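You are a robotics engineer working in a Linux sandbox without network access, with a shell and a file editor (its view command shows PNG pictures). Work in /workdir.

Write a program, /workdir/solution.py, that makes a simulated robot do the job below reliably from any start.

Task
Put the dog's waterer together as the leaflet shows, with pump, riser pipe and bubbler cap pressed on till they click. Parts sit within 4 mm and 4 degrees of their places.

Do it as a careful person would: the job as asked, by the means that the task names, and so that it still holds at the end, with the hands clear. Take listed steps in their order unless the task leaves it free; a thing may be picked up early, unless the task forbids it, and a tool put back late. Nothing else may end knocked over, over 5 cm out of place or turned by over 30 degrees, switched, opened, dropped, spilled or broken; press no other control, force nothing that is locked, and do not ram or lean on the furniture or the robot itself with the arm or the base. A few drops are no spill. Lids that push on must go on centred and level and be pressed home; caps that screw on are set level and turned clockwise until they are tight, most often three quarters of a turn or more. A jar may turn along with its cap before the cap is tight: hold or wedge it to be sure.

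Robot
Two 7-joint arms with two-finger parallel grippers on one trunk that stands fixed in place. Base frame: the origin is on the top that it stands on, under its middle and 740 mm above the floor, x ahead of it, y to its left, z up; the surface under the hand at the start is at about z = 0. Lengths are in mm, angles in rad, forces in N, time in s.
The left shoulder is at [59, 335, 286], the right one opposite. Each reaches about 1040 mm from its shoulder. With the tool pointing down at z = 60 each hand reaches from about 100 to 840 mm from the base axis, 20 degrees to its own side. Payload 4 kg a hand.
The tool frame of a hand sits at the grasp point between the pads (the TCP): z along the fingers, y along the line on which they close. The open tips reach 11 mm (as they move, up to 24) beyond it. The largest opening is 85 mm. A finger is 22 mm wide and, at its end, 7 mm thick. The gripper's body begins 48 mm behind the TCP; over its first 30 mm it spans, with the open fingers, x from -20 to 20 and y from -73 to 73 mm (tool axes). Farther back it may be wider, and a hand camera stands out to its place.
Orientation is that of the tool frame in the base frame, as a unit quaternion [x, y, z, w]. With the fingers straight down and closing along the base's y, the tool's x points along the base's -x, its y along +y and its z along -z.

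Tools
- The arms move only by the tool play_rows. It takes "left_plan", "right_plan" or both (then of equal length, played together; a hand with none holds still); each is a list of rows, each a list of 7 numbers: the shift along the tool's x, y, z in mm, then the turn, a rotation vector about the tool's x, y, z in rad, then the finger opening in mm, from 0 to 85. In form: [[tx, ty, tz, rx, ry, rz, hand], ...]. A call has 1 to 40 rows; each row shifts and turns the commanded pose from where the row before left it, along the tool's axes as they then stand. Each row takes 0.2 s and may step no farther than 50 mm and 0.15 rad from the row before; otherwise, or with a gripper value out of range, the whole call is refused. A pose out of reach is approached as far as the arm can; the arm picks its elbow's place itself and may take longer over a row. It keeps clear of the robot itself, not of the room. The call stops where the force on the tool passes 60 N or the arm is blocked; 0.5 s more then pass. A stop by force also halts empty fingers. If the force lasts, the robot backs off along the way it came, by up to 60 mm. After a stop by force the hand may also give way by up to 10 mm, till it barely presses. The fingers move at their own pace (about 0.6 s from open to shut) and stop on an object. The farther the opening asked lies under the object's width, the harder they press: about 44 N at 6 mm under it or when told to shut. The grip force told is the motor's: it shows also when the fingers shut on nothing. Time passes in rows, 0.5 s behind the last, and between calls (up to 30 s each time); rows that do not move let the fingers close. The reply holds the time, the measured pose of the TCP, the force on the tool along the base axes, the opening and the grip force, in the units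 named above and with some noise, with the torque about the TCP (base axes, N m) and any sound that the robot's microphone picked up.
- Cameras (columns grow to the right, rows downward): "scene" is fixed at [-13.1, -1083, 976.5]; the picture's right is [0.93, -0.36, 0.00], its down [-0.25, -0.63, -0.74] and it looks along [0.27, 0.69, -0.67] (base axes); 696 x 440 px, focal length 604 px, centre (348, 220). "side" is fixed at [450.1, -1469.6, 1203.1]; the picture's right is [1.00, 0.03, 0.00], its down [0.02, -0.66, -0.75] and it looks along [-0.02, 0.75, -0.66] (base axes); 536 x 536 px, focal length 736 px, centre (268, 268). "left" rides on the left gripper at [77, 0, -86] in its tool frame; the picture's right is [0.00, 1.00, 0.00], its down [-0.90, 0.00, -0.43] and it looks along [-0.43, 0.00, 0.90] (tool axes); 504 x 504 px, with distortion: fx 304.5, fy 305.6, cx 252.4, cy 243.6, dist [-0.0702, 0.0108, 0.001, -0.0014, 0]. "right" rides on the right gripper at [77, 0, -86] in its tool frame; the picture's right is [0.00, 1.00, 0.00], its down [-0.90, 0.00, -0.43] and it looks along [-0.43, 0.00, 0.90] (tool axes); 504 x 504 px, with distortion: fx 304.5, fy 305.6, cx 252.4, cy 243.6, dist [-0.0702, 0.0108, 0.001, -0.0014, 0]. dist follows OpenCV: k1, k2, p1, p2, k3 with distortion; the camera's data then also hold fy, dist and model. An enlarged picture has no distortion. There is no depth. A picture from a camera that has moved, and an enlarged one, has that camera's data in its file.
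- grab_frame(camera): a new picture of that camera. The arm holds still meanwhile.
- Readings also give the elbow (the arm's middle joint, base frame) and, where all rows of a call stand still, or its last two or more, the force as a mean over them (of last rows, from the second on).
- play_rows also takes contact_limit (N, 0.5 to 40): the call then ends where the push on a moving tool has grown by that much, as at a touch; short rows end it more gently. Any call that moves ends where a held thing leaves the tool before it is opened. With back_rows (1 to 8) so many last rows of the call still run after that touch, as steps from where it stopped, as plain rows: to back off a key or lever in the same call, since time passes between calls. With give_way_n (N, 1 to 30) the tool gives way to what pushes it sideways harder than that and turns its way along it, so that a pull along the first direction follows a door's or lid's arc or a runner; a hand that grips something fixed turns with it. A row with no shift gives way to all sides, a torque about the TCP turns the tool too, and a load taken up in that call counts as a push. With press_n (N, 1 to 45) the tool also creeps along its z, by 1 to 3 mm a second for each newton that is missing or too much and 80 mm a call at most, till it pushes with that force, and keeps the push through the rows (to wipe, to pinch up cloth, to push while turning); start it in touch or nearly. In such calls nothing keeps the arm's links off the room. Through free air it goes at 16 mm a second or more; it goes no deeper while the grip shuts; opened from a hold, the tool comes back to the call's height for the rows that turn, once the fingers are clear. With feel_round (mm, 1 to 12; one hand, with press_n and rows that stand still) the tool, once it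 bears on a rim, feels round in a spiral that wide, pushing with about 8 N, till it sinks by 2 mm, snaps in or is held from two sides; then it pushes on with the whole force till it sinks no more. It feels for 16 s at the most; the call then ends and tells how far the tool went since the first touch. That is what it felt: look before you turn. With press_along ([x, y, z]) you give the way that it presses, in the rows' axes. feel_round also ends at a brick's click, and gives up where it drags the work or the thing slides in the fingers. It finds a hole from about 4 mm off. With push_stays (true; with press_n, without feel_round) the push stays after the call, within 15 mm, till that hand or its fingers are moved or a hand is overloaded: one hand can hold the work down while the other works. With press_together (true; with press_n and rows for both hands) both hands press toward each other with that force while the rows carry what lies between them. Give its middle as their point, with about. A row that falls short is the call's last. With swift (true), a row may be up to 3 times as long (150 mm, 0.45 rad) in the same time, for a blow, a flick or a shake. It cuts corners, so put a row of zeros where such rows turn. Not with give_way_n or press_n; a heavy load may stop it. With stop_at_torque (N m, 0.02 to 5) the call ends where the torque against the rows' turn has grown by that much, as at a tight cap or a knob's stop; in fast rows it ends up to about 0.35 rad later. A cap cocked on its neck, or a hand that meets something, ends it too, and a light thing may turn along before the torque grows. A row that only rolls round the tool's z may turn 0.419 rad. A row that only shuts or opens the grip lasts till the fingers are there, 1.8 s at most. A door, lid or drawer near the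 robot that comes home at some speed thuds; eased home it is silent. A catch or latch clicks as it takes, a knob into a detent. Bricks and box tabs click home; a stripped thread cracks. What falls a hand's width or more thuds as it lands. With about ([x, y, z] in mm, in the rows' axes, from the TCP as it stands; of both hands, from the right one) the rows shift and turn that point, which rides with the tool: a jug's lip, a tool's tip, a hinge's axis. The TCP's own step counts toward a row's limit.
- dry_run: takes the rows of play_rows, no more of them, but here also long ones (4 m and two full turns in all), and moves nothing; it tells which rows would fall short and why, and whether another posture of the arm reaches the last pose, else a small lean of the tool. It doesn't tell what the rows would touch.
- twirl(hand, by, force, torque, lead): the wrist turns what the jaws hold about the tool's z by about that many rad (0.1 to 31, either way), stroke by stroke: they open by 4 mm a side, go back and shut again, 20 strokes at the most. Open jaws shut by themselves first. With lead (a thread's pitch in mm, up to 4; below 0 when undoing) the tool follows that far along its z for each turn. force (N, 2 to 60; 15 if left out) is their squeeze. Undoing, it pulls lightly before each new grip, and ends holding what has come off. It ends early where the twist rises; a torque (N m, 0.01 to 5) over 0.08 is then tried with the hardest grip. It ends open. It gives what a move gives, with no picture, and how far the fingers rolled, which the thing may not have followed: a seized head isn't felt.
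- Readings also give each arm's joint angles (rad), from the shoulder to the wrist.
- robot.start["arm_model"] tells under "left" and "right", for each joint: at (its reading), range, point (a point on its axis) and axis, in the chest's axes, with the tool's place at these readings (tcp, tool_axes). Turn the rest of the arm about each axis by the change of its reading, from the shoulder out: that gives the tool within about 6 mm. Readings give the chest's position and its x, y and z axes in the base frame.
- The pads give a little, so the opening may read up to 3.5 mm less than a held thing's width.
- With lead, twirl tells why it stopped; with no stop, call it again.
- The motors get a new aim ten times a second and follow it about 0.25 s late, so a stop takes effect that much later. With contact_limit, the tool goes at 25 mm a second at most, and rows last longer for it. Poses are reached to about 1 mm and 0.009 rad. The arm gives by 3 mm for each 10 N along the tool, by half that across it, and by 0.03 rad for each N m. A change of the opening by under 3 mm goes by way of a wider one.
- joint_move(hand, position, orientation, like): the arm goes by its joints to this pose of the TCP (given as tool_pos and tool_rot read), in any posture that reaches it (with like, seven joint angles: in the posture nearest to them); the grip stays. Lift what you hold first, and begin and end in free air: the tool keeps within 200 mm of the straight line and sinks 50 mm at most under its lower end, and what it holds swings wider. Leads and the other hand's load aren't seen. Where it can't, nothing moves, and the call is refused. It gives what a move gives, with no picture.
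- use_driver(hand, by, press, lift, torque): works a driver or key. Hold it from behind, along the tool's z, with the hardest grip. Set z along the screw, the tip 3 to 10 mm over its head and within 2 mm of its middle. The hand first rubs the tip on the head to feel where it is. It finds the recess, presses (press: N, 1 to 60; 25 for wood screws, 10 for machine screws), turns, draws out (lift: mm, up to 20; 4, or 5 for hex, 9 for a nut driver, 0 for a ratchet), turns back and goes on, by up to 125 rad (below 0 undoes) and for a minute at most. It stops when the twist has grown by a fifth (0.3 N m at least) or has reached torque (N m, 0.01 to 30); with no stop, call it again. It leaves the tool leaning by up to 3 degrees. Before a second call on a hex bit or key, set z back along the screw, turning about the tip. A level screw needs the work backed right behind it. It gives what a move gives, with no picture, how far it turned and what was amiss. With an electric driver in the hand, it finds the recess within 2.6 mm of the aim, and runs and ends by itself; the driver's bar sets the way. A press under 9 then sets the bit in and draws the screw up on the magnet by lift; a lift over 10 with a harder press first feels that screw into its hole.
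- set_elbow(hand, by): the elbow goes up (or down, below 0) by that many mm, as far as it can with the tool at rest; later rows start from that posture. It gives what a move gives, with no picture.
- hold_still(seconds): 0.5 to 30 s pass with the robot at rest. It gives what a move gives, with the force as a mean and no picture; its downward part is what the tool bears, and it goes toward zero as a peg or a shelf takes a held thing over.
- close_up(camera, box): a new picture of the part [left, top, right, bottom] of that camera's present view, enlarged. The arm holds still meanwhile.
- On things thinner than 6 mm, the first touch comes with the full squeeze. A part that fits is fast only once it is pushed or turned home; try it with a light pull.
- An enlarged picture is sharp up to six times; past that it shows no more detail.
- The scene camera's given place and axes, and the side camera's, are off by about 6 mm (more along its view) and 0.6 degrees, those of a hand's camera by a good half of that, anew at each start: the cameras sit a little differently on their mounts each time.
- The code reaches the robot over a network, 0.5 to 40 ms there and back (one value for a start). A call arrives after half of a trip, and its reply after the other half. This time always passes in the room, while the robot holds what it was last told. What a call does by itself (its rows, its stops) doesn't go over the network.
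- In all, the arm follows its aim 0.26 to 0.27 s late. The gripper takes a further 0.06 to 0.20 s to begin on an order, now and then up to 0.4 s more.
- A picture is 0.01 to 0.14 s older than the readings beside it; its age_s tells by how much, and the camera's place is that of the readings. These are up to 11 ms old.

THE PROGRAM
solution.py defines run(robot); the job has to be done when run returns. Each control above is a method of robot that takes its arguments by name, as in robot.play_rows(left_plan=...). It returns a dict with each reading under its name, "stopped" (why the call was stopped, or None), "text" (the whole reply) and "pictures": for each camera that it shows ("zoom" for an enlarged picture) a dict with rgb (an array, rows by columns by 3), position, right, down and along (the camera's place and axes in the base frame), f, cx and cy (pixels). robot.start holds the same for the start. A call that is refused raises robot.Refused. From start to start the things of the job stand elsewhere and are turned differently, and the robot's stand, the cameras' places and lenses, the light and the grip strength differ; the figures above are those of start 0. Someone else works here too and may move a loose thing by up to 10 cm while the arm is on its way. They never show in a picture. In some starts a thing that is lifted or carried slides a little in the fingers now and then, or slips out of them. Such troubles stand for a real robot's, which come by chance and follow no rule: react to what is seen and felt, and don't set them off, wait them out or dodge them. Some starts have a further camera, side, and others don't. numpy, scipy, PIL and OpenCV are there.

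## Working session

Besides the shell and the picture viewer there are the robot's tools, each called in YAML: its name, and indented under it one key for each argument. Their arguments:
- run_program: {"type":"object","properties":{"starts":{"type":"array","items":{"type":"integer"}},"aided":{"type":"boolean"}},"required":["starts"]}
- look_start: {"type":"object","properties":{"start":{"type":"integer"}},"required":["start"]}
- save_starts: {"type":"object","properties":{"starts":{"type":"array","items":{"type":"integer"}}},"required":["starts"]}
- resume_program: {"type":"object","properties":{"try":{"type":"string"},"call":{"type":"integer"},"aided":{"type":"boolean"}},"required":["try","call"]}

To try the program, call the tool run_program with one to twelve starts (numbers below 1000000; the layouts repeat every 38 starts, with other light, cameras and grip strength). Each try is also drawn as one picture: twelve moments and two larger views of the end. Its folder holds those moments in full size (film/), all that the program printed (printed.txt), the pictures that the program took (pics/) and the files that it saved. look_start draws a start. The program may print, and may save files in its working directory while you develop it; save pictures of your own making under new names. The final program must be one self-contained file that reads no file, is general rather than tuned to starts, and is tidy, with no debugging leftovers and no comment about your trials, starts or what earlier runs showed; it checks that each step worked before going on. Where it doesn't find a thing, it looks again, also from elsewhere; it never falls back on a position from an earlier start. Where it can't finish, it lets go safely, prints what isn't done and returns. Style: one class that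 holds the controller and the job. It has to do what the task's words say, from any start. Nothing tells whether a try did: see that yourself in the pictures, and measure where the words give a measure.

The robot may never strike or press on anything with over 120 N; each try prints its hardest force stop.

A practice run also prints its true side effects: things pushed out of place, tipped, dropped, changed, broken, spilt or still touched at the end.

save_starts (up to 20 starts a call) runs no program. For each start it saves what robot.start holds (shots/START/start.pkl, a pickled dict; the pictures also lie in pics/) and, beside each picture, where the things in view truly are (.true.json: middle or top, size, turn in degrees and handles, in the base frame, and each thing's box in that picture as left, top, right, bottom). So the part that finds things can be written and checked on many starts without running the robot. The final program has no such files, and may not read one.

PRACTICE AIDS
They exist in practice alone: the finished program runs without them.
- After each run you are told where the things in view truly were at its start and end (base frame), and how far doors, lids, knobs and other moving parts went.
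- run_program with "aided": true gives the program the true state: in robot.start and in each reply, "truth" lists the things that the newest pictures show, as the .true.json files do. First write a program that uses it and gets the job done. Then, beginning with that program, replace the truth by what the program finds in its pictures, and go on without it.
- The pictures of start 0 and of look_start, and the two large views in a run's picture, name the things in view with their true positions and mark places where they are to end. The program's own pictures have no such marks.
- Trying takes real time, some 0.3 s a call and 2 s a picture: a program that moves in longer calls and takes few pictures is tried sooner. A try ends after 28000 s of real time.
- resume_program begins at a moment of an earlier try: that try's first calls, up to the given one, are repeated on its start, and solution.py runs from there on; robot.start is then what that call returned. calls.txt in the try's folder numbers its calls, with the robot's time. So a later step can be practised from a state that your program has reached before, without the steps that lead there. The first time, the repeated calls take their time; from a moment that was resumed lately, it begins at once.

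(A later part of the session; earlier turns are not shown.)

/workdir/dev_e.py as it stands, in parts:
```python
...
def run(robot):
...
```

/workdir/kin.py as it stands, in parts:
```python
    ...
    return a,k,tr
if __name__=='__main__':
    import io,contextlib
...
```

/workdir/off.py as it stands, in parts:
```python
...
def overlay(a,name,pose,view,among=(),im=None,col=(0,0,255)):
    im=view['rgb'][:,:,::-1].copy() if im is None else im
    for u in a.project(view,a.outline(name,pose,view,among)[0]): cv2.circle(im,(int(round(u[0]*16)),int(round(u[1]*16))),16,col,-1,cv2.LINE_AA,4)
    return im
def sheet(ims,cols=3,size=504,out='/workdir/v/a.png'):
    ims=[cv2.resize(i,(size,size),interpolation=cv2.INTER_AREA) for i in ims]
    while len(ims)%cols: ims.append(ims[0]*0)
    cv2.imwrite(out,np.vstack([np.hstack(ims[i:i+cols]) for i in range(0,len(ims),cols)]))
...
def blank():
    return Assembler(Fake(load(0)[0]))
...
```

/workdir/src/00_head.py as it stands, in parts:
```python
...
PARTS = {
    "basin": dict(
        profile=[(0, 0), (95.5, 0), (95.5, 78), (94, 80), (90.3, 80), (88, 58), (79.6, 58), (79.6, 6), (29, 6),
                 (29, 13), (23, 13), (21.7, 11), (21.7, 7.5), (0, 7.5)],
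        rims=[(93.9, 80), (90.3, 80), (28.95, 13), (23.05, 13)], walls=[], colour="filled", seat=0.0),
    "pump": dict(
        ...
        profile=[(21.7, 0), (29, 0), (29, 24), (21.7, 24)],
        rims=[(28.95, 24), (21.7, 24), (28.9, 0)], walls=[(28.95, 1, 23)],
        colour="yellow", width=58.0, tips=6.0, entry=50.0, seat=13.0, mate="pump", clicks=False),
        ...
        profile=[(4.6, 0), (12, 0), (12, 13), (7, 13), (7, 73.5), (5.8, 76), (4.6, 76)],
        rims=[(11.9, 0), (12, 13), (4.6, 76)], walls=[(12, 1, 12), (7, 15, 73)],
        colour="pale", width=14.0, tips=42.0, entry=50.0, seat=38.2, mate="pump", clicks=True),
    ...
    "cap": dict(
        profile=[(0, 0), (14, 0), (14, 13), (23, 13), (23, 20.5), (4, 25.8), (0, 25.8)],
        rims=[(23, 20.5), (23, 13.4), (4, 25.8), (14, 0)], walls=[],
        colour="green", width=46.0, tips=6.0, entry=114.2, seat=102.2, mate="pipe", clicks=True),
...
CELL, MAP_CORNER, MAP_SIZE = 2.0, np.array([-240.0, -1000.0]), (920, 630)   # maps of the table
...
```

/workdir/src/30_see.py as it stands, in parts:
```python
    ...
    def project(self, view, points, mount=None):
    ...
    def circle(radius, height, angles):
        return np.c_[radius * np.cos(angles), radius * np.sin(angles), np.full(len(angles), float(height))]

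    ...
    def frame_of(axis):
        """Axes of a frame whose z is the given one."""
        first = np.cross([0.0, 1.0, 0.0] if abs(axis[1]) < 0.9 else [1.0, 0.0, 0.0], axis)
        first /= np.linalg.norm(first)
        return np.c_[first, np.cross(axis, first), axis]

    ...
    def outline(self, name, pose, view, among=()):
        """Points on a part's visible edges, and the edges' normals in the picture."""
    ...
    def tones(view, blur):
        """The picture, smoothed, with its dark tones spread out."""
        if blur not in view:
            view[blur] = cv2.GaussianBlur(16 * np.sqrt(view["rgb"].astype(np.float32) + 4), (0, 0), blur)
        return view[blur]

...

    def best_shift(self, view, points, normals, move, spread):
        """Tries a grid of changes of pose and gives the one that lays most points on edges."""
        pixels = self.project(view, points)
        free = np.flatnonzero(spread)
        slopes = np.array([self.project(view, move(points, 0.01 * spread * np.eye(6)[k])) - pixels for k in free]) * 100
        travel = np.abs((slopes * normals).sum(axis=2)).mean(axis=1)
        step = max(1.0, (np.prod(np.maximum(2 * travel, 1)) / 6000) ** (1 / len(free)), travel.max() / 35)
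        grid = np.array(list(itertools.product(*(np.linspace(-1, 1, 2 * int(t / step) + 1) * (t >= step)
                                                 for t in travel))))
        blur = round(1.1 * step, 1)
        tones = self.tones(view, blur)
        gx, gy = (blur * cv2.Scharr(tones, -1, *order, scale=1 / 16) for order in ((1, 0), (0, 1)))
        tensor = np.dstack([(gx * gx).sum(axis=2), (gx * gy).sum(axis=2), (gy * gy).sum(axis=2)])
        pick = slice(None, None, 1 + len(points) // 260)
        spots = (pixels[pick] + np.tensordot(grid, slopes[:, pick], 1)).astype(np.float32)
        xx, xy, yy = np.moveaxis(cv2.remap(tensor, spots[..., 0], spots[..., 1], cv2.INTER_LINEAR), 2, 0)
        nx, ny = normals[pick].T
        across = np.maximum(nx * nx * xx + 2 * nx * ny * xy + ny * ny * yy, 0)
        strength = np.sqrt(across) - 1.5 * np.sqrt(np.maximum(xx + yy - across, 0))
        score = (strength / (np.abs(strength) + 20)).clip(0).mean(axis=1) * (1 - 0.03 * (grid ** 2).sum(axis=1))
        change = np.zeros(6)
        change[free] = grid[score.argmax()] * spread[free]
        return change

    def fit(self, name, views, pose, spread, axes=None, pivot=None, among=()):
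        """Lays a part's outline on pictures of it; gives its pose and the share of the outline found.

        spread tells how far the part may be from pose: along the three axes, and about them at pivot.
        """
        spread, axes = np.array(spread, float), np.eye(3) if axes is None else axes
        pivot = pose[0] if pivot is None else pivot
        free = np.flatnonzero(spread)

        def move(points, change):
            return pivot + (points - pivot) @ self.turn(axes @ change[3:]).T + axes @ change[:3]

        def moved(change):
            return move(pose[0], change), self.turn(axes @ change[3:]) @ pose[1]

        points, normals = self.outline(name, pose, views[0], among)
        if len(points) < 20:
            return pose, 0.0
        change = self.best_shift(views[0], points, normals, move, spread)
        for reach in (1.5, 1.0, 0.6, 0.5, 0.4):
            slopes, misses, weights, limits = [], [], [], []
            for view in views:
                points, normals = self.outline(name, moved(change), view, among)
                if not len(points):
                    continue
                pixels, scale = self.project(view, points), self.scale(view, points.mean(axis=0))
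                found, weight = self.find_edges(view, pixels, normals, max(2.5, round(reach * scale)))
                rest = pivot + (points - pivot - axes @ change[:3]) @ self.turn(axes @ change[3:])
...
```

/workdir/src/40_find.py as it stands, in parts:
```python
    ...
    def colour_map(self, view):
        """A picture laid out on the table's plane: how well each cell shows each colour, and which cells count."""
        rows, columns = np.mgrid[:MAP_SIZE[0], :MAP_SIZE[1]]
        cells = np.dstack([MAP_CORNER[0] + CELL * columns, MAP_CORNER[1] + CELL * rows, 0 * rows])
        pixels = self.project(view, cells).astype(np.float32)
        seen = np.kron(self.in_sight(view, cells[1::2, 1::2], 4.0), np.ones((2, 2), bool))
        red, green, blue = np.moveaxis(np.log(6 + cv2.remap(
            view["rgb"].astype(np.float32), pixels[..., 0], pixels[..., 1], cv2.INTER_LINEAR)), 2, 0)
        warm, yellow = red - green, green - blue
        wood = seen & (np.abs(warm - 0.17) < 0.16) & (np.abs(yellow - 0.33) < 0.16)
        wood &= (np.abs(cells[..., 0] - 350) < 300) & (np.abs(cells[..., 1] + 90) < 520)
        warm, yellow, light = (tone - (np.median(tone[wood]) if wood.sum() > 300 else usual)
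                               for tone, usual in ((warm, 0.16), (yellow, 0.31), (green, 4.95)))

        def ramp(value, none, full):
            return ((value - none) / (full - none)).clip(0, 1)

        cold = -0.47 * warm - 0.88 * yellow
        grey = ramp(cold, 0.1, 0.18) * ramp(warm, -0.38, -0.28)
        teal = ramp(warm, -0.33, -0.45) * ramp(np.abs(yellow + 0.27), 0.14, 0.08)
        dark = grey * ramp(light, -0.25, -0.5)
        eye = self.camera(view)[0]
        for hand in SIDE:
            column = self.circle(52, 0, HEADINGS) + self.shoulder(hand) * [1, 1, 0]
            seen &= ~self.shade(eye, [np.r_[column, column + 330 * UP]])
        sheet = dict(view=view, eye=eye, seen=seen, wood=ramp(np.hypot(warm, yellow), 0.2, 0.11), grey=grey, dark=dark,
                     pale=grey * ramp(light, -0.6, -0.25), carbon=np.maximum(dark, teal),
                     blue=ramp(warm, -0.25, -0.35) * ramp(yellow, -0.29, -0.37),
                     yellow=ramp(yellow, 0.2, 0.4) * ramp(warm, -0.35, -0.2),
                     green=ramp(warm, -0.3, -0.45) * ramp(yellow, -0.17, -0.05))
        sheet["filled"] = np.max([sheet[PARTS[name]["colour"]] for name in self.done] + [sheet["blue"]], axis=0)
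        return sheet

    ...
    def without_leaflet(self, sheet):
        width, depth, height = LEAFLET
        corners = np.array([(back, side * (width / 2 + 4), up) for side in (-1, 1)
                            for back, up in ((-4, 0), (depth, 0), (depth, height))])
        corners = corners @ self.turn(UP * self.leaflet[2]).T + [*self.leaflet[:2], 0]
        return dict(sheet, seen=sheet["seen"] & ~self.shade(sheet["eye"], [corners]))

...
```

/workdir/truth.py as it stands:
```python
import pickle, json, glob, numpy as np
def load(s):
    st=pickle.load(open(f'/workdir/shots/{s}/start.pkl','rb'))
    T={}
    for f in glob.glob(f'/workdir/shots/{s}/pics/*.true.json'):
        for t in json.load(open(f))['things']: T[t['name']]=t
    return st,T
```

run_program:
  starts: [10,11,12,13,14,15,16,17,19,20,21,22]
  aided: true

```text
start 10: the program crashed; ended at 267 s after 201 calls; force stops 0; side effects: dogwell filter is still touched; picture: runs/019_start10/film.png
truly, at the start (base frame, mm): waterer basin middle [367.0, -133.0, 40.0], turned -111.0 degrees; foam ring middle [428.0, -554.0, 12.0], turned -53.0 degrees; filter tray middle [165.0, 138.0, 10.0], turned -14.0 degrees; carbon filter middle [396.0, 182.0, 9.0], turned -104.0 degrees; drinking dish middle [264.0, -380.0, 12.0], turned 2.0 degrees; waterer pump middle [525.0, -332.0, 21.0], turned -113.0 degrees; riser pipe middle [546.0, -578.0, 38.0], turned 138.0 degrees; bubbler cap middle [514.0, -468.0, 13.0], turned -158.0 degrees; dog waterer leaflet middle [665.0, -77.0, 133.0], turned -89.0 degrees
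truly, at the end (base frame, mm): waterer basin middle [367.0, -133.0, 40.0], turned -111.0 degrees; foam ring middle [396.0, -179.0, 63.0], turned 21.0 degrees; filter tray middle [316.0, -61.0, 90.0], turned -62.0 degrees; carbon filter middle [396.0, 182.0, 9.0], turned -104.0 degrees; drinking dish middle [264.0, -380.0, 12.0], turned 2.0 degrees; waterer pump middle [397.0, -167.0, 32.0], turned -75.0 degrees; riser pipe middle [538.0, -255.0, 9.0], turned 57.0 degrees; bubbler cap middle [514.0, -468.0, 13.0], turned -158.0 degrees; dog waterer leaflet middle [665.0, -77.0, 133.0], turned -89.0 degrees
pump it is not where it was seen
pump drop 0.79 [ 397. -167.   32.] 9
ring drop 0.45 [ 460. -370.   12.] 0
ring drop 0.76 [ 407. -185.   78.] 35
pipe drop 0.73 [ 538. -255.    9.] 94
tray drop 0.83 [316. -61.  90.] 0
Traceback (most recent call last):
  File "solution.py", line 1228, in run
    goal=a.mate_point(n)*0+a.place['basin'][0]; p,R=a.aim_held(goal+UP*PARTS[n]['seat']); hd=a.heading_of(R)
                                                ^^^
TypeError: cannot unpack non-iterable NoneType object

start 11: the program ran to its end; ended at 364 s after 250 calls; force stops 0; side effects: none; picture: runs/019_start11/film.png
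truly, at the start (base frame, mm): waterer basin middle [216.0, -122.0, 40.0], turned 81.0 degrees; foam ring middle [457.0, -516.0, 12.0], turned 50.0 degrees; filter tray middle [256.0, 113.0, 10.0], turned -98.0 degrees; carbon filter middle [403.0, 361.0, 9.0], turned 9.0 degrees; drinking dish middle [286.0, -362.0, 12.0], turned -100.0 degrees; waterer pump middle [516.0, -432.0, 21.0], turned -23.0 degrees; riser pipe middle [372.0, -213.0, 38.0], turned -99.0 degrees; bubbler cap middle [226.0, -517.0, 13.0], turned -18.0 degrees; dog waterer leaflet middle [548.0, -99.0, 133.0], turned -86.0 degrees
truly, at the end (base frame, mm): waterer basin middle [215.0, -122.0, 40.0], turned 81.0 degrees; foam ring middle [216.0, -121.0, 25.0], turned 120.0 degrees; filter tray middle [216.0, -123.0, 68.0], turned -118.0 degrees; carbon filter middle [331.0, 20.0, 9.0], turned -83.0 degrees; drinking dish middle [290.0, -132.0, 94.0], turned -49.0 degrees; waterer pump middle [215.0, -122.0, 29.0], turned 49.0 degrees; riser pipe middle [216.0, -122.0, 76.0], turned -70.0 degrees; bubbler cap middle [425.0, -96.0, 13.0], turned -77.0 degrees; dog waterer leaflet middle [548.0, -99.0, 133.0], turned -86.0 degrees
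filter drop 1.00 [321.   2.  48.] 32
dish drop 0.90 [ 290. -131.   94.] 22
cap drop 0.73 [425. -96.  13.] 180

start 12: the program crashed; ended at 216 s after 163 calls; force stops 0; side effects: dogwell filter is still touched; picture: runs/019_start12/film.png
truly, at the start (base frame, mm): waterer basin middle [335.0, -133.0, 40.0], turned -92.0 degrees; foam ring middle [289.0, -592.0, 12.0], turned -177.0 degrees; filter tray middle [340.0, 102.0, 10.0], turned -23.0 degrees; carbon filter middle [448.0, 339.0, 9.0], turned -114.0 degrees; drinking dish middle [356.0, -391.0, 12.0], turned -97.0 degrees; waterer pump middle [523.0, -327.0, 21.0], turned -65.0 degrees; riser pipe middle [503.0, -113.0, 38.0], turned -152.0 degrees; bubbler cap middle [600.0, -425.0, 13.0], turned -106.0 degrees; dog waterer leaflet middle [674.0, -60.0, 133.0], turned -90.0 degrees
truly, at the end (base frame, mm): waterer basin middle [335.0, -133.0, 40.0], turned -92.0 degrees; foam ring middle [327.0, -88.0, 23.0], turned 140.0 degrees; filter tray middle [328.0, -107.0, 88.0], turned -41.0 degrees; carbon filter middle [448.0, 339.0, 9.0], turned -114.0 degrees; drinking dish middle [356.0, -391.0, 12.0], turned -97.0 degrees; waterer pump middle [369.0, -174.0, 29.0], turned 16.0 degrees; riser pipe middle [441.0, -118.0, 38.0], turned -144.0 degrees; bubbler cap middle [600.0, -425.0, 13.0], turned -106.0 degrees
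pump drop 0.81 [ 369. -174.   29.] 0
ring drop 1.00 [327. -88.  23.] 174
pipe drop 0.42 [ 441. -118.   38.] 0
tray drop 0.79 [ 328. -107.   88.] 20
Traceback (most recent call last):
  File "solution.py", line 1228, in run
    goal=a.mate_point(n)*0+a.place['basin'][0]; p,R=a.aim_held(goal+UP*PARTS[n]['seat']); hd=a.heading_of(R)
                                                ^^^
TypeError: cannot unpack non-iterable NoneType object

start 13: the program crashed; ended at 266 s after 200 calls; force stops 0; side effects: dogwell filter is still touched; picture: runs/019_start13/film.png
truly, at the start (base frame, mm): waterer basin middle [337.0, -64.0, 40.0], turned 3.0 degrees; foam ring middle [60.0, -428.0, 12.0], turned 156.0 degrees; filter tray middle [200.0, 178.0, 10.0], turned -87.0 degrees; carbon filter middle [408.0, 357.0, 9.0], turned 8.0 degrees; drinking dish middle [266.0, -309.0, 12.0], turned -101.0 degrees; waterer pump middle [307.0, -511.0, 21.0], turned -143.0 degrees; riser pipe middle [552.0, -272.0, 38.0], turned -44.0 degrees; bubbler cap middle [435.0, -323.0, 13.0], turned 43.0 degrees; dog waterer leaflet middle [623.0, -10.0, 133.0], turned -89.0 degrees
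truly, at the end (base frame, mm): waterer basin middle [337.0, -64.0, 40.0], turned 3.0 degrees; foam ring middle [61.0, -471.0, 12.0], turned -58.0 degrees; filter tray middle [298.0, -17.0, 90.0], turned -94.0 degrees; carbon filter middle [409.0, 358.0, 9.0], turned 7.0 degrees; drinking dish middle [265.0, -308.0, 12.0], turned -100.0 degrees; waterer pump middle [379.0, -328.0, 21.0], turned -120.0 degrees; riser pipe middle [514.0, -108.0, 9.0], turned 171.0 degrees; bubbler cap middle [519.0, -301.0, 13.0], turned 48.0 degrees; dog waterer leaflet middle [623.0, -10.0, 133.0], turned -89.0 degrees
pump drop 0.43 [ 379. -328.   21.] 90
ring long [   2. -416.   12.] 0
ring long [  61. -471.   12.] 180
pipe drop 0.56 [ 514. -108.    9.] 94
tray drop 0.87 [298. -17.  90.] 0
Traceback (most recent call last):
  File "solution.py", line 1228, in run
    goal=a.mate_point(n)*0+a.place['basin'][0]; p,R=a.aim_held(goal+UP*PARTS[n]['seat']); hd=a.heading_of(R)
                                                ^^^
TypeError: cannot unpack non-iterable NoneType object

start 14: the program ran to its end; ended at 400 s after 286 calls; force stops 0; side effects: none; picture: runs/019_start14/film.png
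truly, at the start (base frame, mm): waterer basin middle [259.0, 5.0, 40.0], turned -90.0 degrees; foam ring middle [421.0, -213.0, 12.0], turned 37.0 degrees; filter tray middle [246.0, 267.0, 10.0], turned -171.0 degrees; carbon filter middle [310.0, 484.0, 9.0], turned -95.0 degrees; drinking dish middle [222.0, -225.0, 12.0], turned -93.0 degrees; waterer pump middle [295.0, -420.0, 21.0], turned 17.0 degrees; riser pipe middle [394.0, -47.0, 38.0], turned 87.0 degrees; bubbler cap middle [534.0, -238.0, 13.0], turned 179.0 degrees; dog waterer leaflet middle [558.0, 160.0, 133.0], turned -89.0 degrees
truly, at the end (base frame, mm): waterer basin middle [259.0, 5.0, 40.0], turned -90.0 degrees; foam ring middle [258.0, 5.0, 25.0], turned 75.0 degrees; filter tray middle [259.0, 5.0, 68.0], turned 143.0 degrees; carbon filter middle [374.0, 136.0, 9.0], turned -174.0 degrees; drinking dish middle [231.0, -65.0, 93.0], turned -66.0 degrees; waterer pump middle [259.0, 5.0, 29.0], turned 97.0 degrees; riser pipe middle [259.0, 5.0, 76.0], turned 108.0 degrees; bubbler cap middle [547.0, -171.0, 13.0], turned -141.0 degrees; dog waterer leaflet middle [558.0, 160.0, 133.0], turned -89.0 degrees
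tray: the left hand was stopped: stopped in row 9 (left hand): the held thing left the tool; the commanded pose is now the measured one
filter drop 0.44 [365. 407.   9.] 0
filter drop 0.91 [374. 136.   9.] 0
dish drop 0.86 [231. -65.  93.] 22
cap drop 0.64 [ 547. -171.   13.] 180

start 15: the program crashed; ended at 256 s after 190 calls; force stops 0; side effects: dogwell filter is still touched; picture: runs/019_start15/film.png
truly, at the start (base frame, mm): waterer basin middle [336.0, -31.0, 40.0], turned -95.0 degrees; foam ring middle [608.0, -246.0, 12.0], turned 110.0 degrees; filter tray middle [310.0, 210.0, 10.0], turned -81.0 degrees; carbon filter middle [497.0, 431.0, 9.0], turned 164.0 degrees; drinking dish middle [357.0, -432.0, 12.0], turned 82.0 degrees; waterer pump middle [522.0, -403.0, 21.0], turned -58.0 degrees; riser pipe middle [472.0, -9.0, 38.0], turned 79.0 degrees; bubbler cap middle [515.0, -160.0, 13.0], turned 8.0 degrees; dog waterer leaflet middle [658.0, 61.0, 133.0], turned -89.0 degrees
truly, at the end (base frame, mm): waterer basin middle [336.0, -31.0, 40.0], turned -95.0 degrees; foam ring middle [317.0, -18.0, 30.0], turned -42.0 degrees; filter tray middle [330.0, 60.0, 90.0], turned -133.0 degrees; carbon filter middle [498.0, 432.0, 9.0], turned 164.0 degrees; drinking dish middle [357.0, -432.0, 12.0], turned 82.0 degrees; waterer pump middle [380.0, -57.0, 31.0], turned -17.0 degrees; riser pipe middle [297.0, -7.0, 18.0], turned 75.0 degrees; bubbler cap middle [515.0, -160.0, 13.0], turned 8.0 degrees; dog waterer leaflet middle [658.0, 61.0, 133.0], turned -89.0 degrees
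pump drop 0.39 [ 491. -216.   21.] 0
pump drop 0.75 [380. -57.  31.] 7
ring drop 0.85 [372. -47.  41.] 39
pipe drop 0.97 [297.  -7.  18.] 95
tray drop 0.61 [330.  60.  90.] 0
Traceback (most recent call last):
  File "solution.py", line 1228, in run
    goal=a.mate_point(n)*0+a.place['basin'][0]; p,R=a.aim_held(goal+UP*PARTS[n]['seat']); hd=a.heading_of(R)
                                                ^^^
TypeError: cannot unpack non-iterable NoneType object

start 16: the program crashed; ended at 245 s after 163 calls; force stops 0; side effects: dogwell filter is still touched; picture: runs/019_start16/film.png
truly, at the start (base frame, mm): waterer basin middle [215.0, -141.0, 40.0], turned -95.0 degrees; foam ring middle [430.0, -350.0, 12.0], turned 109.0 degrees; filter tray middle [192.0, 86.0, 10.0], turned -95.0 degrees; carbon filter middle [307.0, 327.0, 9.0], turned 16.0 degrees; drinking dish middle [234.0, -358.0, 12.0], turned -90.0 degrees; waterer pump middle [498.0, -564.0, 21.0], turned -81.0 degrees; riser pipe middle [395.0, -439.0, 38.0], turned -120.0 degrees; bubbler cap middle [262.0, -524.0, 13.0], turned -142.0 degrees; dog waterer leaflet middle [490.0, -55.0, 133.0], turned -100.0 degrees
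truly, at the end (base frame, mm): waterer basin middle [215.0, -141.0, 40.0], turned -95.0 degrees; foam ring middle [215.0, -141.0, 25.0], turned 158.0 degrees; filter tray middle [199.0, -58.0, 90.0], turned -102.0 degrees; carbon filter middle [306.0, 328.0, 9.0], turned 16.0 degrees; drinking dish middle [234.0, -358.0, 12.0], turned -90.0 degrees; waterer pump middle [215.0, -141.0, 29.0], turned -2.0 degrees; riser pipe middle [268.0, -172.0, 46.0], turned -54.0 degrees; bubbler cap middle [262.0, -524.0, 13.0], turned -142.0 degrees; dog waterer leaflet middle [490.0, -55.0, 133.0], turned -100.0 degrees
pipe drop 0.77 [ 268. -172.   46.] 0
tray drop 0.60 [199. -58.  90.] 0
Traceback (most recent call last):
  File "solution.py", line 1228, in run
    goal=a.mate_point(n)*0+a.place['basin'][0]; p,R=a.aim_held(goal+UP*PARTS[n]['seat']); hd=a.heading_of(R)
                                                ^^^
TypeError: cannot unpack non-iterable NoneType object

start 17: the program crashed; ended at 224 s after 167 calls; force stops 0; side effects: dogwell filter is still touched; picture: runs/019_start17/film.png
truly, at the start (base frame, mm): waterer basin middle [353.0, -130.0, 40.0], turned -77.0 degrees; foam ring middle [696.0, -415.0, 12.0], turned 106.0 degrees; filter tray middle [365.0, 117.0, 10.0], turned 110.0 degrees; carbon filter middle [362.0, 331.0, 9.0], turned -7.0 degrees; drinking dish middle [292.0, -372.0, 12.0], turned -88.0 degrees; waterer pump middle [121.0, -499.0, 21.0], turned -76.0 degrees; riser pipe middle [543.0, -196.0, 38.0], turned -157.0 degrees; bubbler cap middle [446.0, -534.0, 13.0], turned -126.0 degrees; dog waterer leaflet middle [674.0, -60.0, 133.0], turned -90.0 degrees
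truly, at the end (base frame, mm): waterer basin middle [353.0, -130.0, 40.0], turned -77.0 degrees; foam ring middle [383.0, -159.0, 23.0], turned 126.0 degrees; filter tray middle [364.0, -53.0, 90.0], turned 96.0 degrees; carbon filter middle [363.0, 330.0, 9.0], turned -7.0 degrees; drinking dish middle [291.0, -370.0, 12.0], turned -88.0 degrees; waterer pump middle [305.0, -397.0, 29.0], turned 1.0 degrees; riser pipe middle [368.0, -76.0, 17.0], turned 43.0 degrees; bubbler cap middle [446.0, -534.0, 13.0], turned -126.0 degrees
pump drop 0.49 [ 305. -397.   29.] 90
ring drop 0.84 [ 384. -157.   23.] 6
pipe drop 0.94 [368. -76.  17.] 94
tray drop 0.64 [364. -53.  90.] 0
Traceback (most recent call last):
  File "solution.py", line 1228, in run
    goal=a.mate_point(n)*0+a.place['basin'][0]; p,R=a.aim_held(goal+UP*PARTS[n]['seat']); hd=a.heading_of(R)
                                                ^^^
TypeError: cannot unpack non-iterable NoneType object

start 19: the program ran to its end; ended at 419 s after 317 calls; force stops 0; side effects: none; picture: runs/019_start19/film.png
truly, at the start (base frame, mm): waterer basin middle [304.0, -21.0, 40.0], turned -85.0 degrees; foam ring middle [493.0, -258.0, 12.0], turned -148.0 degrees; filter tray middle [377.0, 191.0, 10.0], turned -85.0 degrees; carbon filter middle [613.0, 379.0, 9.0], turned -73.0 degrees; drinking dish middle [308.0, -286.0, 12.0], turned 170.0 degrees; waterer pump middle [312.0, -508.0, 21.0], turned -157.0 degrees; riser pipe middle [494.0, -66.0, 38.0], turned -108.0 degrees; bubbler cap middle [480.0, -129.0, 13.0], turned -15.0 degrees; dog waterer leaflet middle [669.0, 1.0, 133.0], turned -88.0 degrees
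truly, at the end (base frame, mm): waterer basin middle [304.0, -21.0, 40.0], turned -85.0 degrees; foam ring middle [304.0, -20.0, 25.0], turned -112.0 degrees; filter tray middle [307.0, -16.0, 83.0], turned -133.0 degrees; carbon filter middle [350.0, 54.0, 98.0], turned -125.0 degrees; drinking dish middle [309.0, -285.0, 12.0], turned 173.0 degrees; waterer pump middle [304.0, -21.0, 29.0], turned -67.0 degrees; riser pipe middle [364.0, 3.0, 47.0], turned -80.0 degrees; bubbler cap middle [478.0, -130.0, 13.0], turned -18.0 degrees; dog waterer leaflet middle [669.0, 1.0, 133.0], turned -88.0 degrees
pipe drop 0.75 [350. -13.  46.] 0
tray drop 0.54 [378. 148.  10.] 0
tray drop 0.90 [309. -14.  79.] 18
filter drop 0.91 [350.  54.  98.] 17
dish natural [ 309. -286.   12.] 0
dish natural [ 309. -285.   12.] 0
cap natural [ 479. -130.   13.] 0
cap natural [ 478. -130.   13.] 0

start 20: the program crashed; ended at 234 s after 172 calls; force stops 0; side effects: none; picture: runs/019_start20/film.png
truly, at the start (base frame, mm): waterer basin middle [366.0, -159.0, 40.0], turned -94.0 degrees; foam ring middle [91.0, -444.0, 12.0], turned 8.0 degrees; filter tray middle [385.0, 54.0, 10.0], turned -2.0 degrees; carbon filter middle [249.0, 291.0, 9.0], turned 119.0 degrees; drinking dish middle [286.0, -386.0, 12.0], turned -81.0 degrees; waterer pump middle [472.0, -444.0, 21.0], turned 35.0 degrees; riser pipe middle [208.0, -164.0, 38.0], turned 146.0 degrees; bubbler cap middle [293.0, -589.0, 13.0], turned 24.0 degrees; dog waterer leaflet middle [602.0, -41.0, 133.0], turned -92.0 degrees
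truly, at the end (base frame, mm): waterer basin middle [366.0, -159.0, 40.0], turned -94.0 degrees; foam ring middle [92.0, -443.0, 12.0], turned 10.0 degrees; filter tray middle [385.0, 54.0, 10.0], turned -2.0 degrees; carbon filter middle [249.0, 291.0, 9.0], turned 119.0 degrees; drinking dish middle [286.0, -386.0, 12.0], turned -81.0 degrees; waterer pump middle [366.0, -159.0, 29.0], turned 75.0 degrees; riser pipe middle [208.0, -164.0, 38.0], turned 146.0 degrees; bubbler cap middle [293.0, -589.0, 13.0], turned 24.0 degrees
ring: there is no free spot to put it down
ring: there is no free spot to put it down
ring: there is no free spot to put it down
ring: there is no free spot to put it down
ring: there is no free spot to put it down
ring: there is no free spot to put it down
ring: there is no free spot to put it down
Traceback (most recent call last):
  File "solution.py", line 1221, in run
    for n in ORDER[:k]: a.install(n)
                        ~~~~~~~~~^^^
  File "solution.py", line 1115, in install
    raise RuntimeError(f"the {name} would not go in")
RuntimeError: the ring would not go in

start 21: the program crashed; ended at 316 s after 238 calls; force stops 0; side effects: dogwell lid is still touched; picture: runs/019_start21/film.png
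truly, at the start (base frame, mm): waterer basin middle [280.0, -132.0, 40.0], turned -172.0 degrees; foam ring middle [576.0, -360.0, 12.0], turned -36.0 degrees; filter tray middle [298.0, 86.0, 10.0], turned 92.0 degrees; carbon filter middle [305.0, 319.0, 9.0], turned -175.0 degrees; drinking dish middle [227.0, -372.0, 12.0], turned -177.0 degrees; waterer pump middle [321.0, -525.0, 21.0], turned -162.0 degrees; riser pipe middle [456.0, -131.0, 38.0], turned 137.0 degrees; bubbler cap middle [378.0, -294.0, 13.0], turned -65.0 degrees; dog waterer leaflet middle [613.0, 37.0, 133.0], turned -96.0 degrees
truly, at the end (base frame, mm): waterer basin middle [280.0, -132.0, 40.0], turned -172.0 degrees; foam ring middle [307.0, -125.0, 24.0], turned -3.0 degrees; filter tray middle [275.0, -130.0, 79.0], turned 76.0 degrees; carbon filter middle [272.0, -102.0, 99.0], turned 130.0 degrees; drinking dish middle [227.0, -372.0, 12.0], turned -177.0 degrees; waterer pump middle [370.0, -218.0, 21.0], turned -105.0 degrees; riser pipe middle [327.0, -115.0, 43.0], turned 154.0 degrees; bubbler cap middle [378.0, -294.0, 13.0], turned -65.0 degrees; dog waterer leaflet middle [613.0, 37.0, 133.0], turned -96.0 degrees
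pump it is not where it was seen
pump drop 0.62 [ 370. -218.   21.] 0
ring drop 0.47 [ 448. -182.   12.] 0
ring drop 0.87 [ 309. -124.   24.] 8
pipe drop 0.60 [ 305. -119.   45.] 87
tray drop 0.98 [ 274. -129.   78.] 13
filter drop 0.93 [ 272. -102.   99.] 8
Traceback (most recent call last):
  File "solution.py", line 1228, in run
    goal=a.mate_point(n)*0+a.place['basin'][0]; p,R=a.aim_held(goal+UP*PARTS[n]['seat']); hd=a.heading_of(R)
                                                ^^^
TypeError: cannot unpack non-iterable NoneType object

start 22: the program crashed; ended at 244 s after 171 calls; force stops 0; side effects: dogwell filter is still touched; picture: runs/019_start22/film.png
truly, at the start (base frame, mm): waterer basin middle [321.0, -28.0, 40.0], turned -84.0 degrees; foam ring middle [301.0, -446.0, 12.0], turned -130.0 degrees; filter tray middle [302.0, 242.0, 10.0], turned -167.0 degrees; carbon filter middle [544.0, 343.0, 9.0], turned -106.0 degrees; drinking dish middle [337.0, -266.0, 12.0], turned -88.0 degrees; waterer pump middle [533.0, -385.0, 21.0], turned 150.0 degrees; riser pipe middle [516.0, 110.0, 38.0], turned -138.0 degrees; bubbler cap middle [494.0, -202.0, 13.0], turned -153.0 degrees; dog waterer leaflet middle [653.0, 18.0, 133.0], turned -91.0 degrees
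truly, at the end (base frame, mm): waterer basin middle [321.0, -28.0, 40.0], turned -84.0 degrees; foam ring middle [397.0, -160.0, 19.0], turned 138.0 degrees; filter tray middle [324.0, 22.0, 92.0], turned 169.0 degrees; carbon filter middle [543.0, 342.0, 9.0], turned -106.0 degrees; drinking dish middle [337.0, -266.0, 12.0], turned -88.0 degrees; waterer pump middle [321.0, -28.0, 29.0], turned -150.0 degrees; riser pipe middle [371.0, -7.0, 46.0], turned -114.0 degrees; bubbler cap middle [494.0, -202.0, 13.0], turned -153.0 degrees; dog waterer leaflet middle [653.0, 18.0, 133.0], turned -91.0 degrees
ring drop 0.75 [ 397. -160.   19.] 165
pipe drop 0.87 [371.  -7.  46.] 0
tray drop 0.79 [324.  22.  92.] 2
Traceback (most recent call last):
  File "solution.py", line 1228, in run
    goal=a.mate_point(n)*0+a.place['basin'][0]; p,R=a.aim_held(goal+UP*PARTS[n]['seat']); hd=a.heading_of(R)
                                                ^^^
TypeError: cannot unpack non-iterable NoneType object
```

```bash
cd /workdir && cat >> off.py <<'E'
def drops(pat='*'):
    D=[]
    for f in sorted(glob.glob(f'/workdir/runs/{pat}/drops.pkl')):
        for d in pickle.load(open(f,'rb')):
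            d['run']=f.split('/')[-2]
            for v in d['views']: v['rgb']=cv2.imdecode(v['png'],1)
            D.append(d)
    return D
E
python3 - <<'E'
from off import *
D=drops(); print(len(D))
ims=[]
for i,d in enumerate(D):
    im=d['views'][2]['rgb'][:,:,::-1].copy(); cv2.putText(im,f"{i} {d['name']} {d['truth'][d['name']]['tilt']}",(5,45),0,1.6,(0,0,255),4); ims.append(im)
sheet(ims,9,210)
E
```

```text
49
```

View /workdir/v/a.png

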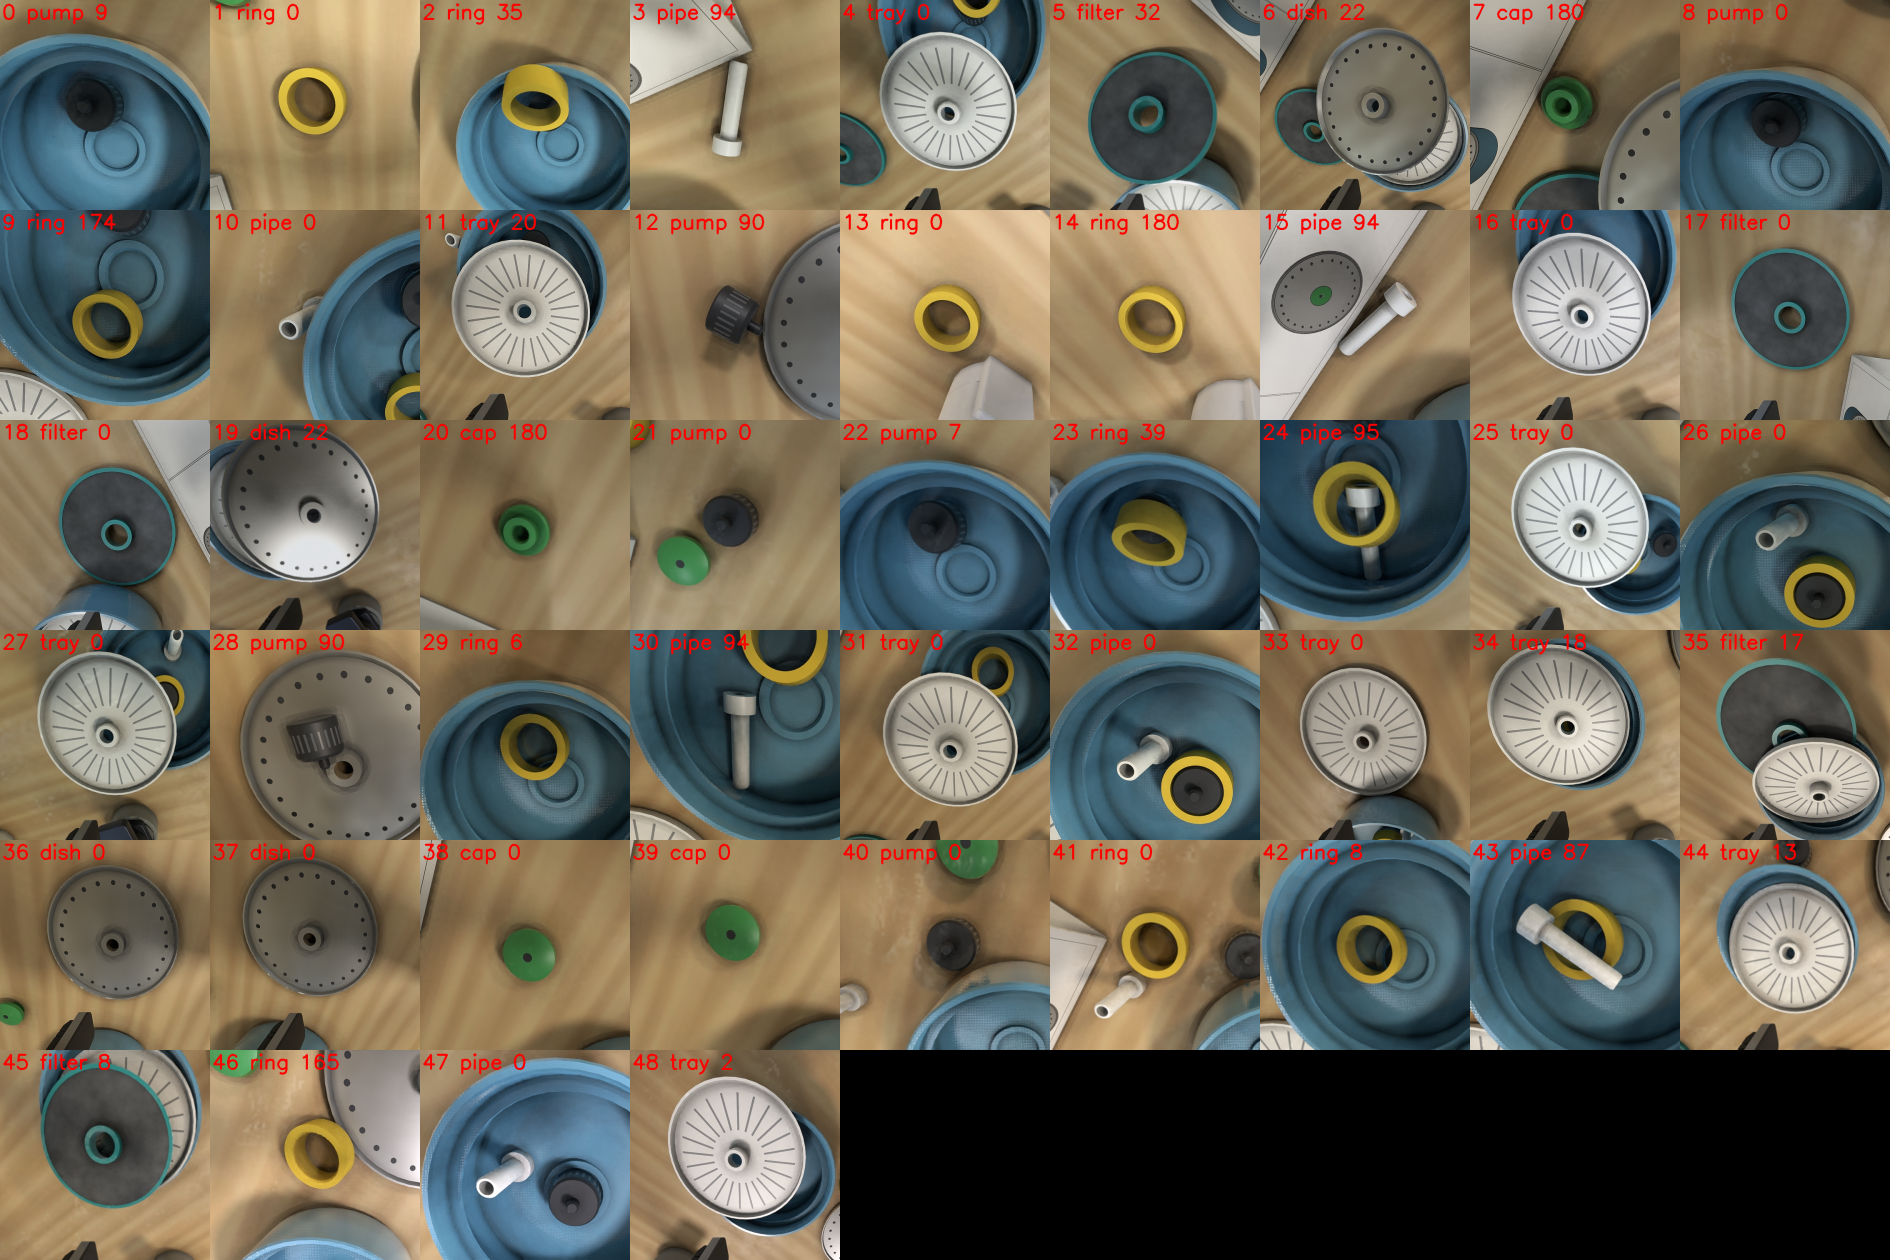

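```bash
cd /workdir && python3 - <<'E'
def sub(f,a,b):
    s=open(f).read(); assert s.count(a)==1,(f,a,s.count(a)); open(f,'w').write(s.replace(a,b))
H='src/00_head.py'
sub(H,'''(79.6, 58), (79.6, 6), (29, 6),
                 (29, 13), (23, 13), (21.7, 11), (21.7, 7.5), (0, 7.5)],''','''(79.6, 58), (79.6, 7.8), (29, 7.8),
                 (29, 13), (23, 13), (21.7, 11), (21.7, 7.8), (0, 7.8)],''')
sub(H,'rims=[(28.95, 24), (21.7, 24), (28.9, 0)]','rims=[(28.95, 24), (21.7, 24), (28.9, 0), (21.7, 0)]')
sub(H,'rims=[(11.9, 0), (12, 13), (4.6, 76)]','rims=[(11.9, 0), (4.8, 0), (12, 13), (4.6, 76)]')
sub(H,'profile=[(0, 0), (14, 0), (14, 13),','profile=[(0, 12), (7.8, 12), (7.8, 0), (14, 0), (14, 13),')
sub(H,'rims=[(23, 20.5), (23, 13.4), (4, 25.8), (14, 0)], walls=[],','rims=[(23, 20.5), (23, 13.4), (4, 25.8), (14, 0), (7.8, 0)], walls=[(14, 1, 12), (23, 14, 20)],')
s=open('src/30_see.py').read()
i=s.index('    def best_shift('); j=s.index('    def fit(')
s=s[:i]+'''    def edge_map(self, view, blur):
        """The products of the picture's slopes, which tell each edge's strength and direction."""
        gx, gy = (blur * cv2.Scharr(self.tones(view, blur), -1, *order, scale=1 / 16) for order in ((1, 0), (0, 1)))
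        return np.dstack([(gx * gx).sum(axis=2), (gx * gy).sum(axis=2), (gy * gy).sum(axis=2)])

    @staticmethod
    def on_edges(edges, pixels, normals):
        """How well each row of pixels lies on edges with the given normals, from 0 to 1."""
        pixels = pixels.astype(np.float32)
        xx, xy, yy = np.moveaxis(cv2.remap(edges, pixels[..., 0], pixels[..., 1], cv2.INTER_LINEAR), 2, 0)
        nx, ny = normals.T.astype(np.float32)
        across = np.maximum(nx * nx * xx + 2 * nx * ny * xy + ny * ny * yy, 0)
        strength = np.maximum(np.sqrt(across) - 1.5 * np.sqrt(np.maximum(xx + yy - across, 0)), 0)
        return (strength / (strength + 20)).mean(axis=1)

    def best_change(self, outlines, move, spread):
        """Tries a grid of changes of pose and gives the one that lays the outlines best on edges."""
        free, sights = np.flatnonzero(spread), []
        for view, points, normals in outlines:
            points, normals = points[::1 + len(points) // 260], normals[::1 + len(points) // 260]
            pixels = self.project(view, points)
            slopes = 100 * (np.array([self.project(view, move(points, 0.01 * spread * np.eye(6)[k])) for k in free]) - pixels)
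            sights.append((view, pixels, normals, slopes, self.scale(view, points.mean(axis=0))))
        travel = np.max([np.abs((slopes * normals).sum(axis=2)).mean(axis=1) / scale
                         for _, _, normals, slopes, scale in sights], axis=0)
        step = max(1 / sights[0][-1], travel.max() / 35)
        while np.prod(2 * (travel // step) + 1) > 9000:
            step *= 1.1
        grid = np.array(list(itertools.product(*(np.arange(-n, n + 1) / max(n, 1) for n in travel // step))))
        score = sum(self.on_edges(self.edge_map(view, round(1.1 * max(step * scale, 1), 1)),
                                  pixels + np.tensordot(grid, slopes, 1), normals)
                    for view, pixels, normals, slopes, scale in sights)
        change = np.zeros(6)
        change[free] = grid[(score * (1 - 0.03 * (grid ** 2).sum(axis=1))).argmax()] * spread[free]
        return change

'''+s[j:]
open('src/30_see.py','w').write(s)
sub('src/30_see.py','''        points, normals = self.outline(name, pose, views[0], among)
        if len(points) < 20:
            return pose, 0.0
        change = self.best_shift(views[0], points, normals, move, spread)
''','''        outlines = [(view, *self.outline(name, pose, view, among)) for view in views]
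        if min(len(points) for _, points, _ in outlines) < 20:
            return pose, 0.0
        change = self.best_change(outlines, move, spread)
''')
sub('src/40_find.py','''        red, green, blue = np.moveaxis(np.log(6 + cv2.remap(
            view["rgb"].astype(np.float32), pixels[..., 0], pixels[..., 1], cv2.INTER_LINEAR)), 2, 0)
''','''        rgb = cv2.remap(view["rgb"].astype(np.float32), pixels[..., 0], pixels[..., 1], cv2.INTER_LINEAR)
        red, green, blue = np.moveaxis(np.log(6 + rgb), 2, 0)
''')
sub('src/40_find.py','''        sheet = dict(view=view, eye=eye, seen=seen, wood=''','''        sheet = dict(view=view, rgb=rgb, hand=None, eye=eye, axes=np.diag([1.0, 1.0, -1.0]), dist=None,
                     focal=np.full(2, eye[2] / CELL), centre=(eye[:2] - MAP_CORNER) / CELL, seen=seen,
                     wood=''')
open('src/45_fallen.py','w').write('''
    # ------------------------------------------------------------------ finding a part that lies anyhow

    def others(self, name):
        return [(other, pose) for other, pose in self.place.items() if other != name]

    def hull(self, name, pose):
        """The outermost points of a part."""
        angles = np.linspace(0, 2 * np.pi, 36 if PARTS[name]["radius"] > 50 else 16, endpoint=False)
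        corners = cv2.convexHull(np.array(PARTS[name]["profile"], np.float32))[:, 0]
        points = np.concatenate([self.circle(radius, height, angles) for radius, height in corners])
        return pose[0] + points @ self.frame_of(pose[1]).T

    def likely_poses(self, name, maps, middle):
        """Tries a part's outline in all directions round a point; gives scores and poses."""
        part = PARTS[name]
        blur = round(max(0.8, np.hypot(part["radius"], part["height"] / 2) / 45), 1)
        steps = np.arange(-22, 23) * blur * CELL
        shifts = np.stack(np.meshgrid(steps, steps), axis=-1).reshape(-1, 1, 2)
        layers = []
        for sheet in maps:
            near = cv2.dilate((sheet[part["colour"]] * sheet["seen"]).astype(np.float32), np.ones((5, 5)))
            stretch = sheet["eye"][2] / (sheet["eye"][2] - middle[2])
            slant = (middle - sheet["eye"])[:2] / (sheet["eye"][2] - middle[2]) / (blur * CELL)
            layers.append((sheet, self.edge_map(sheet, blur) * near[..., None] ** 2, stretch, slant))
        ups = np.linspace(1, {"ring": 0.0}.get(name, 0.3 if part["radius"] > 50 else -1.0), 300)
        among = [(other, pose) for other, pose in self.others(name) if np.linalg.norm(pose[0] - middle) < 200]
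        results = []
        for up, angle in zip(ups, 2.39996 * np.arange(len(ups))):
            axis = np.r_[np.sqrt(1 - up * up) * np.array([np.cos(angle), np.sin(angle)]), up]
            pose, planes = (middle - axis * part["height"] / 2, axis), []
            for sheet, edges, stretch, slant in layers:
                points, normals = (values[::3] for values in self.outline(name, pose, sheet))
                plane = self.on_edges(edges, self.project(sheet, points) + shifts * stretch / CELL, normals)
                planes.append((plane.reshape(len(steps), -1), slant))
            lowest = self.hull(name, pose)[:, 2].min()
            best = (-1.0, None)
            for rise in np.arange(max(-lowest - 1, -25), 25, 2.5 * blur):
                total = sum(cv2.warpAffine(plane, np.c_[np.eye(2), -rise * slant], plane.shape) for plane, slant in planes)
                _, score, _, (column, row) = cv2.minMaxLoc(total)
                if score > best[0]:
                    best = score, (pose[0] + [steps[column], steps[row], rise], axis)
            if best[1]:
                results.append(best)
        return results

    def identify(self, name, maps, views, guesses):
        """Fits the best of some guessed poses to enlarged pictures; gives share and pose of each."""
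        tried, results = [], []
        for _, pose in sorted(guesses, key=lambda guess: -guess[0]):
            middle = self.middle(name, pose)
            if any(pose[1] @ axis > 0.9 and np.linalg.norm(middle - point) < 15 for point, axis in tried):
                continue
            tried.append((middle, pose[1]))
            for spread in ((5, 5, 5, 0.2, 0.2, 0), (2, 2, 2, 0.06, 0.06, 0)):
                pose, share = self.fit(name, views, pose, spread, self.frame_of(pose[1]), self.middle(name, pose), self.others(name))
            results.append((share, pose))
            if len(tried) == 6:
                break
        return results
''')
E
cat > t9.py <<'E'
from off import *
import sys
from multiprocessing import Pool
D=drops()
def one(i):
    cv2.setNumThreads(1)
    d=D[i]; a=blank(); a.mount=d['mount']; a.done=d['done']; a.leaflet=d['leaflet']; n=d['name']; T=d['truth']
    a.place={k:p for k,p in d['place'].items() if k==n or k in a.done or T[k]['tilt']<3}
    t=time.time(); V=d['views']; maps=[a.without_leaflet(a.colour_map(V[k])) for k in (1,3)]
    c=np.array(T[n]['centre']); rng=np.random.default_rng(i)
    mid=np.r_[c[:2]+rng.uniform(-15,15,2),28 if c[2]<60 else 85]
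    g=a.likely_poses(n,maps,mid); t1=time.time()-t
    r=a.identify(n,maps,[V[2],V[4]],g); k=int(np.argmax([x[0] for x in r])); q,p=r[k]
    e=a.middle(n,p)-c; tl=np.degrees(np.arccos(p[1][2])); tt=T[n]['tilt']
    if n=='ring': tt=min(tt,180-tt); tl=min(tl,180-tl)
    ok=np.abs(e).max()<3 and abs(tl-tt)<4
    im=overlay(a,n,p,V[2],a.others(n)); cv2.putText(im,f"{i}",(5,45),0,1.6,(0,0,255),4)
    return ok,f"{i} {n} {'ok' if ok else 'BAD'} e{e.round(1)} tilt {tl:.0f}/{tt} k{k} {[round(x[0],2) for x in r]} t {t1:.0f} {time.time()-t:.0f}",im
if __name__=='__main__':
    I=list(map(int,sys.argv[1:])) or range(len(D))
    with Pool() as P: R=P.map(one,I,1)
    for ok,s,_ in R: print(s)
    bad=[im for ok,_,im in R if not ok]
    if bad: sheet(bad,min(5,len(bad)),380)
E
nproc; OMP_NUM_THREADS=1 OPENBLAS_NUM_THREADS=1 timeout 570 python3 t9.py
```

```text
2
```

```bash
cd /workdir && export OMP_NUM_THREADS=1 OPENBLAS_NUM_THREADS=1; timeout 300 python3 -c "
import cProfile,pstats,t9
cProfile.run('print(t9.one(3)[1]); print(t9.one(6)[1])','/tmp/p'); pstats.Stats('/tmp/p').sort_stats('tottime').print_stats(9)" | cut -c1-150 | tail -22
```

```text
3 pipe ok e[-0.3 -0.   0.2] tilt 94/94 k0 [0.94, 0.3, 0.65, 0.37, 0.33, 0.28] t 18 24
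6 dish ok e[ 0.5 -0.4 -0.3] tilt 22/22 k0 [0.94, 0.36, 0.41, 0.36, 0.54, 0.37] t 30 39
Mon Dec 21 21:58:12 2026    /tmp/p

         3546358 function calls (3546340 primitive calls) in 63.281 seconds

   Ordered by: internal time
   List reduced from 384 to 9 due to restriction <9>

   ncalls  tottime  percall  cumtime  percall filename:lineno(function)
     1248   13.403    0.011   24.431    0.020 <string>:519(on_edges)
     1492    9.416    0.006    9.416    0.006 {remap}
        2    8.167    4.084   45.519   22.760 <string>:787(likely_poses)
     3230    4.917    0.002    6.903    0.002 <string>:190(gaps_to)
    30753    3.743    0.000    3.743    0.000 {method 'reduce' of 'numpy.ufunc' objects}
     3230    3.607    0.001   12.135    0.004 <string>:459(hidden_by)
     7408    1.448    0.000    2.261    0.000 <string>:404(project)
    31480    1.336    0.000    1.336    0.000 {method 'astype' of 'numpy.ndarray' objects}
```

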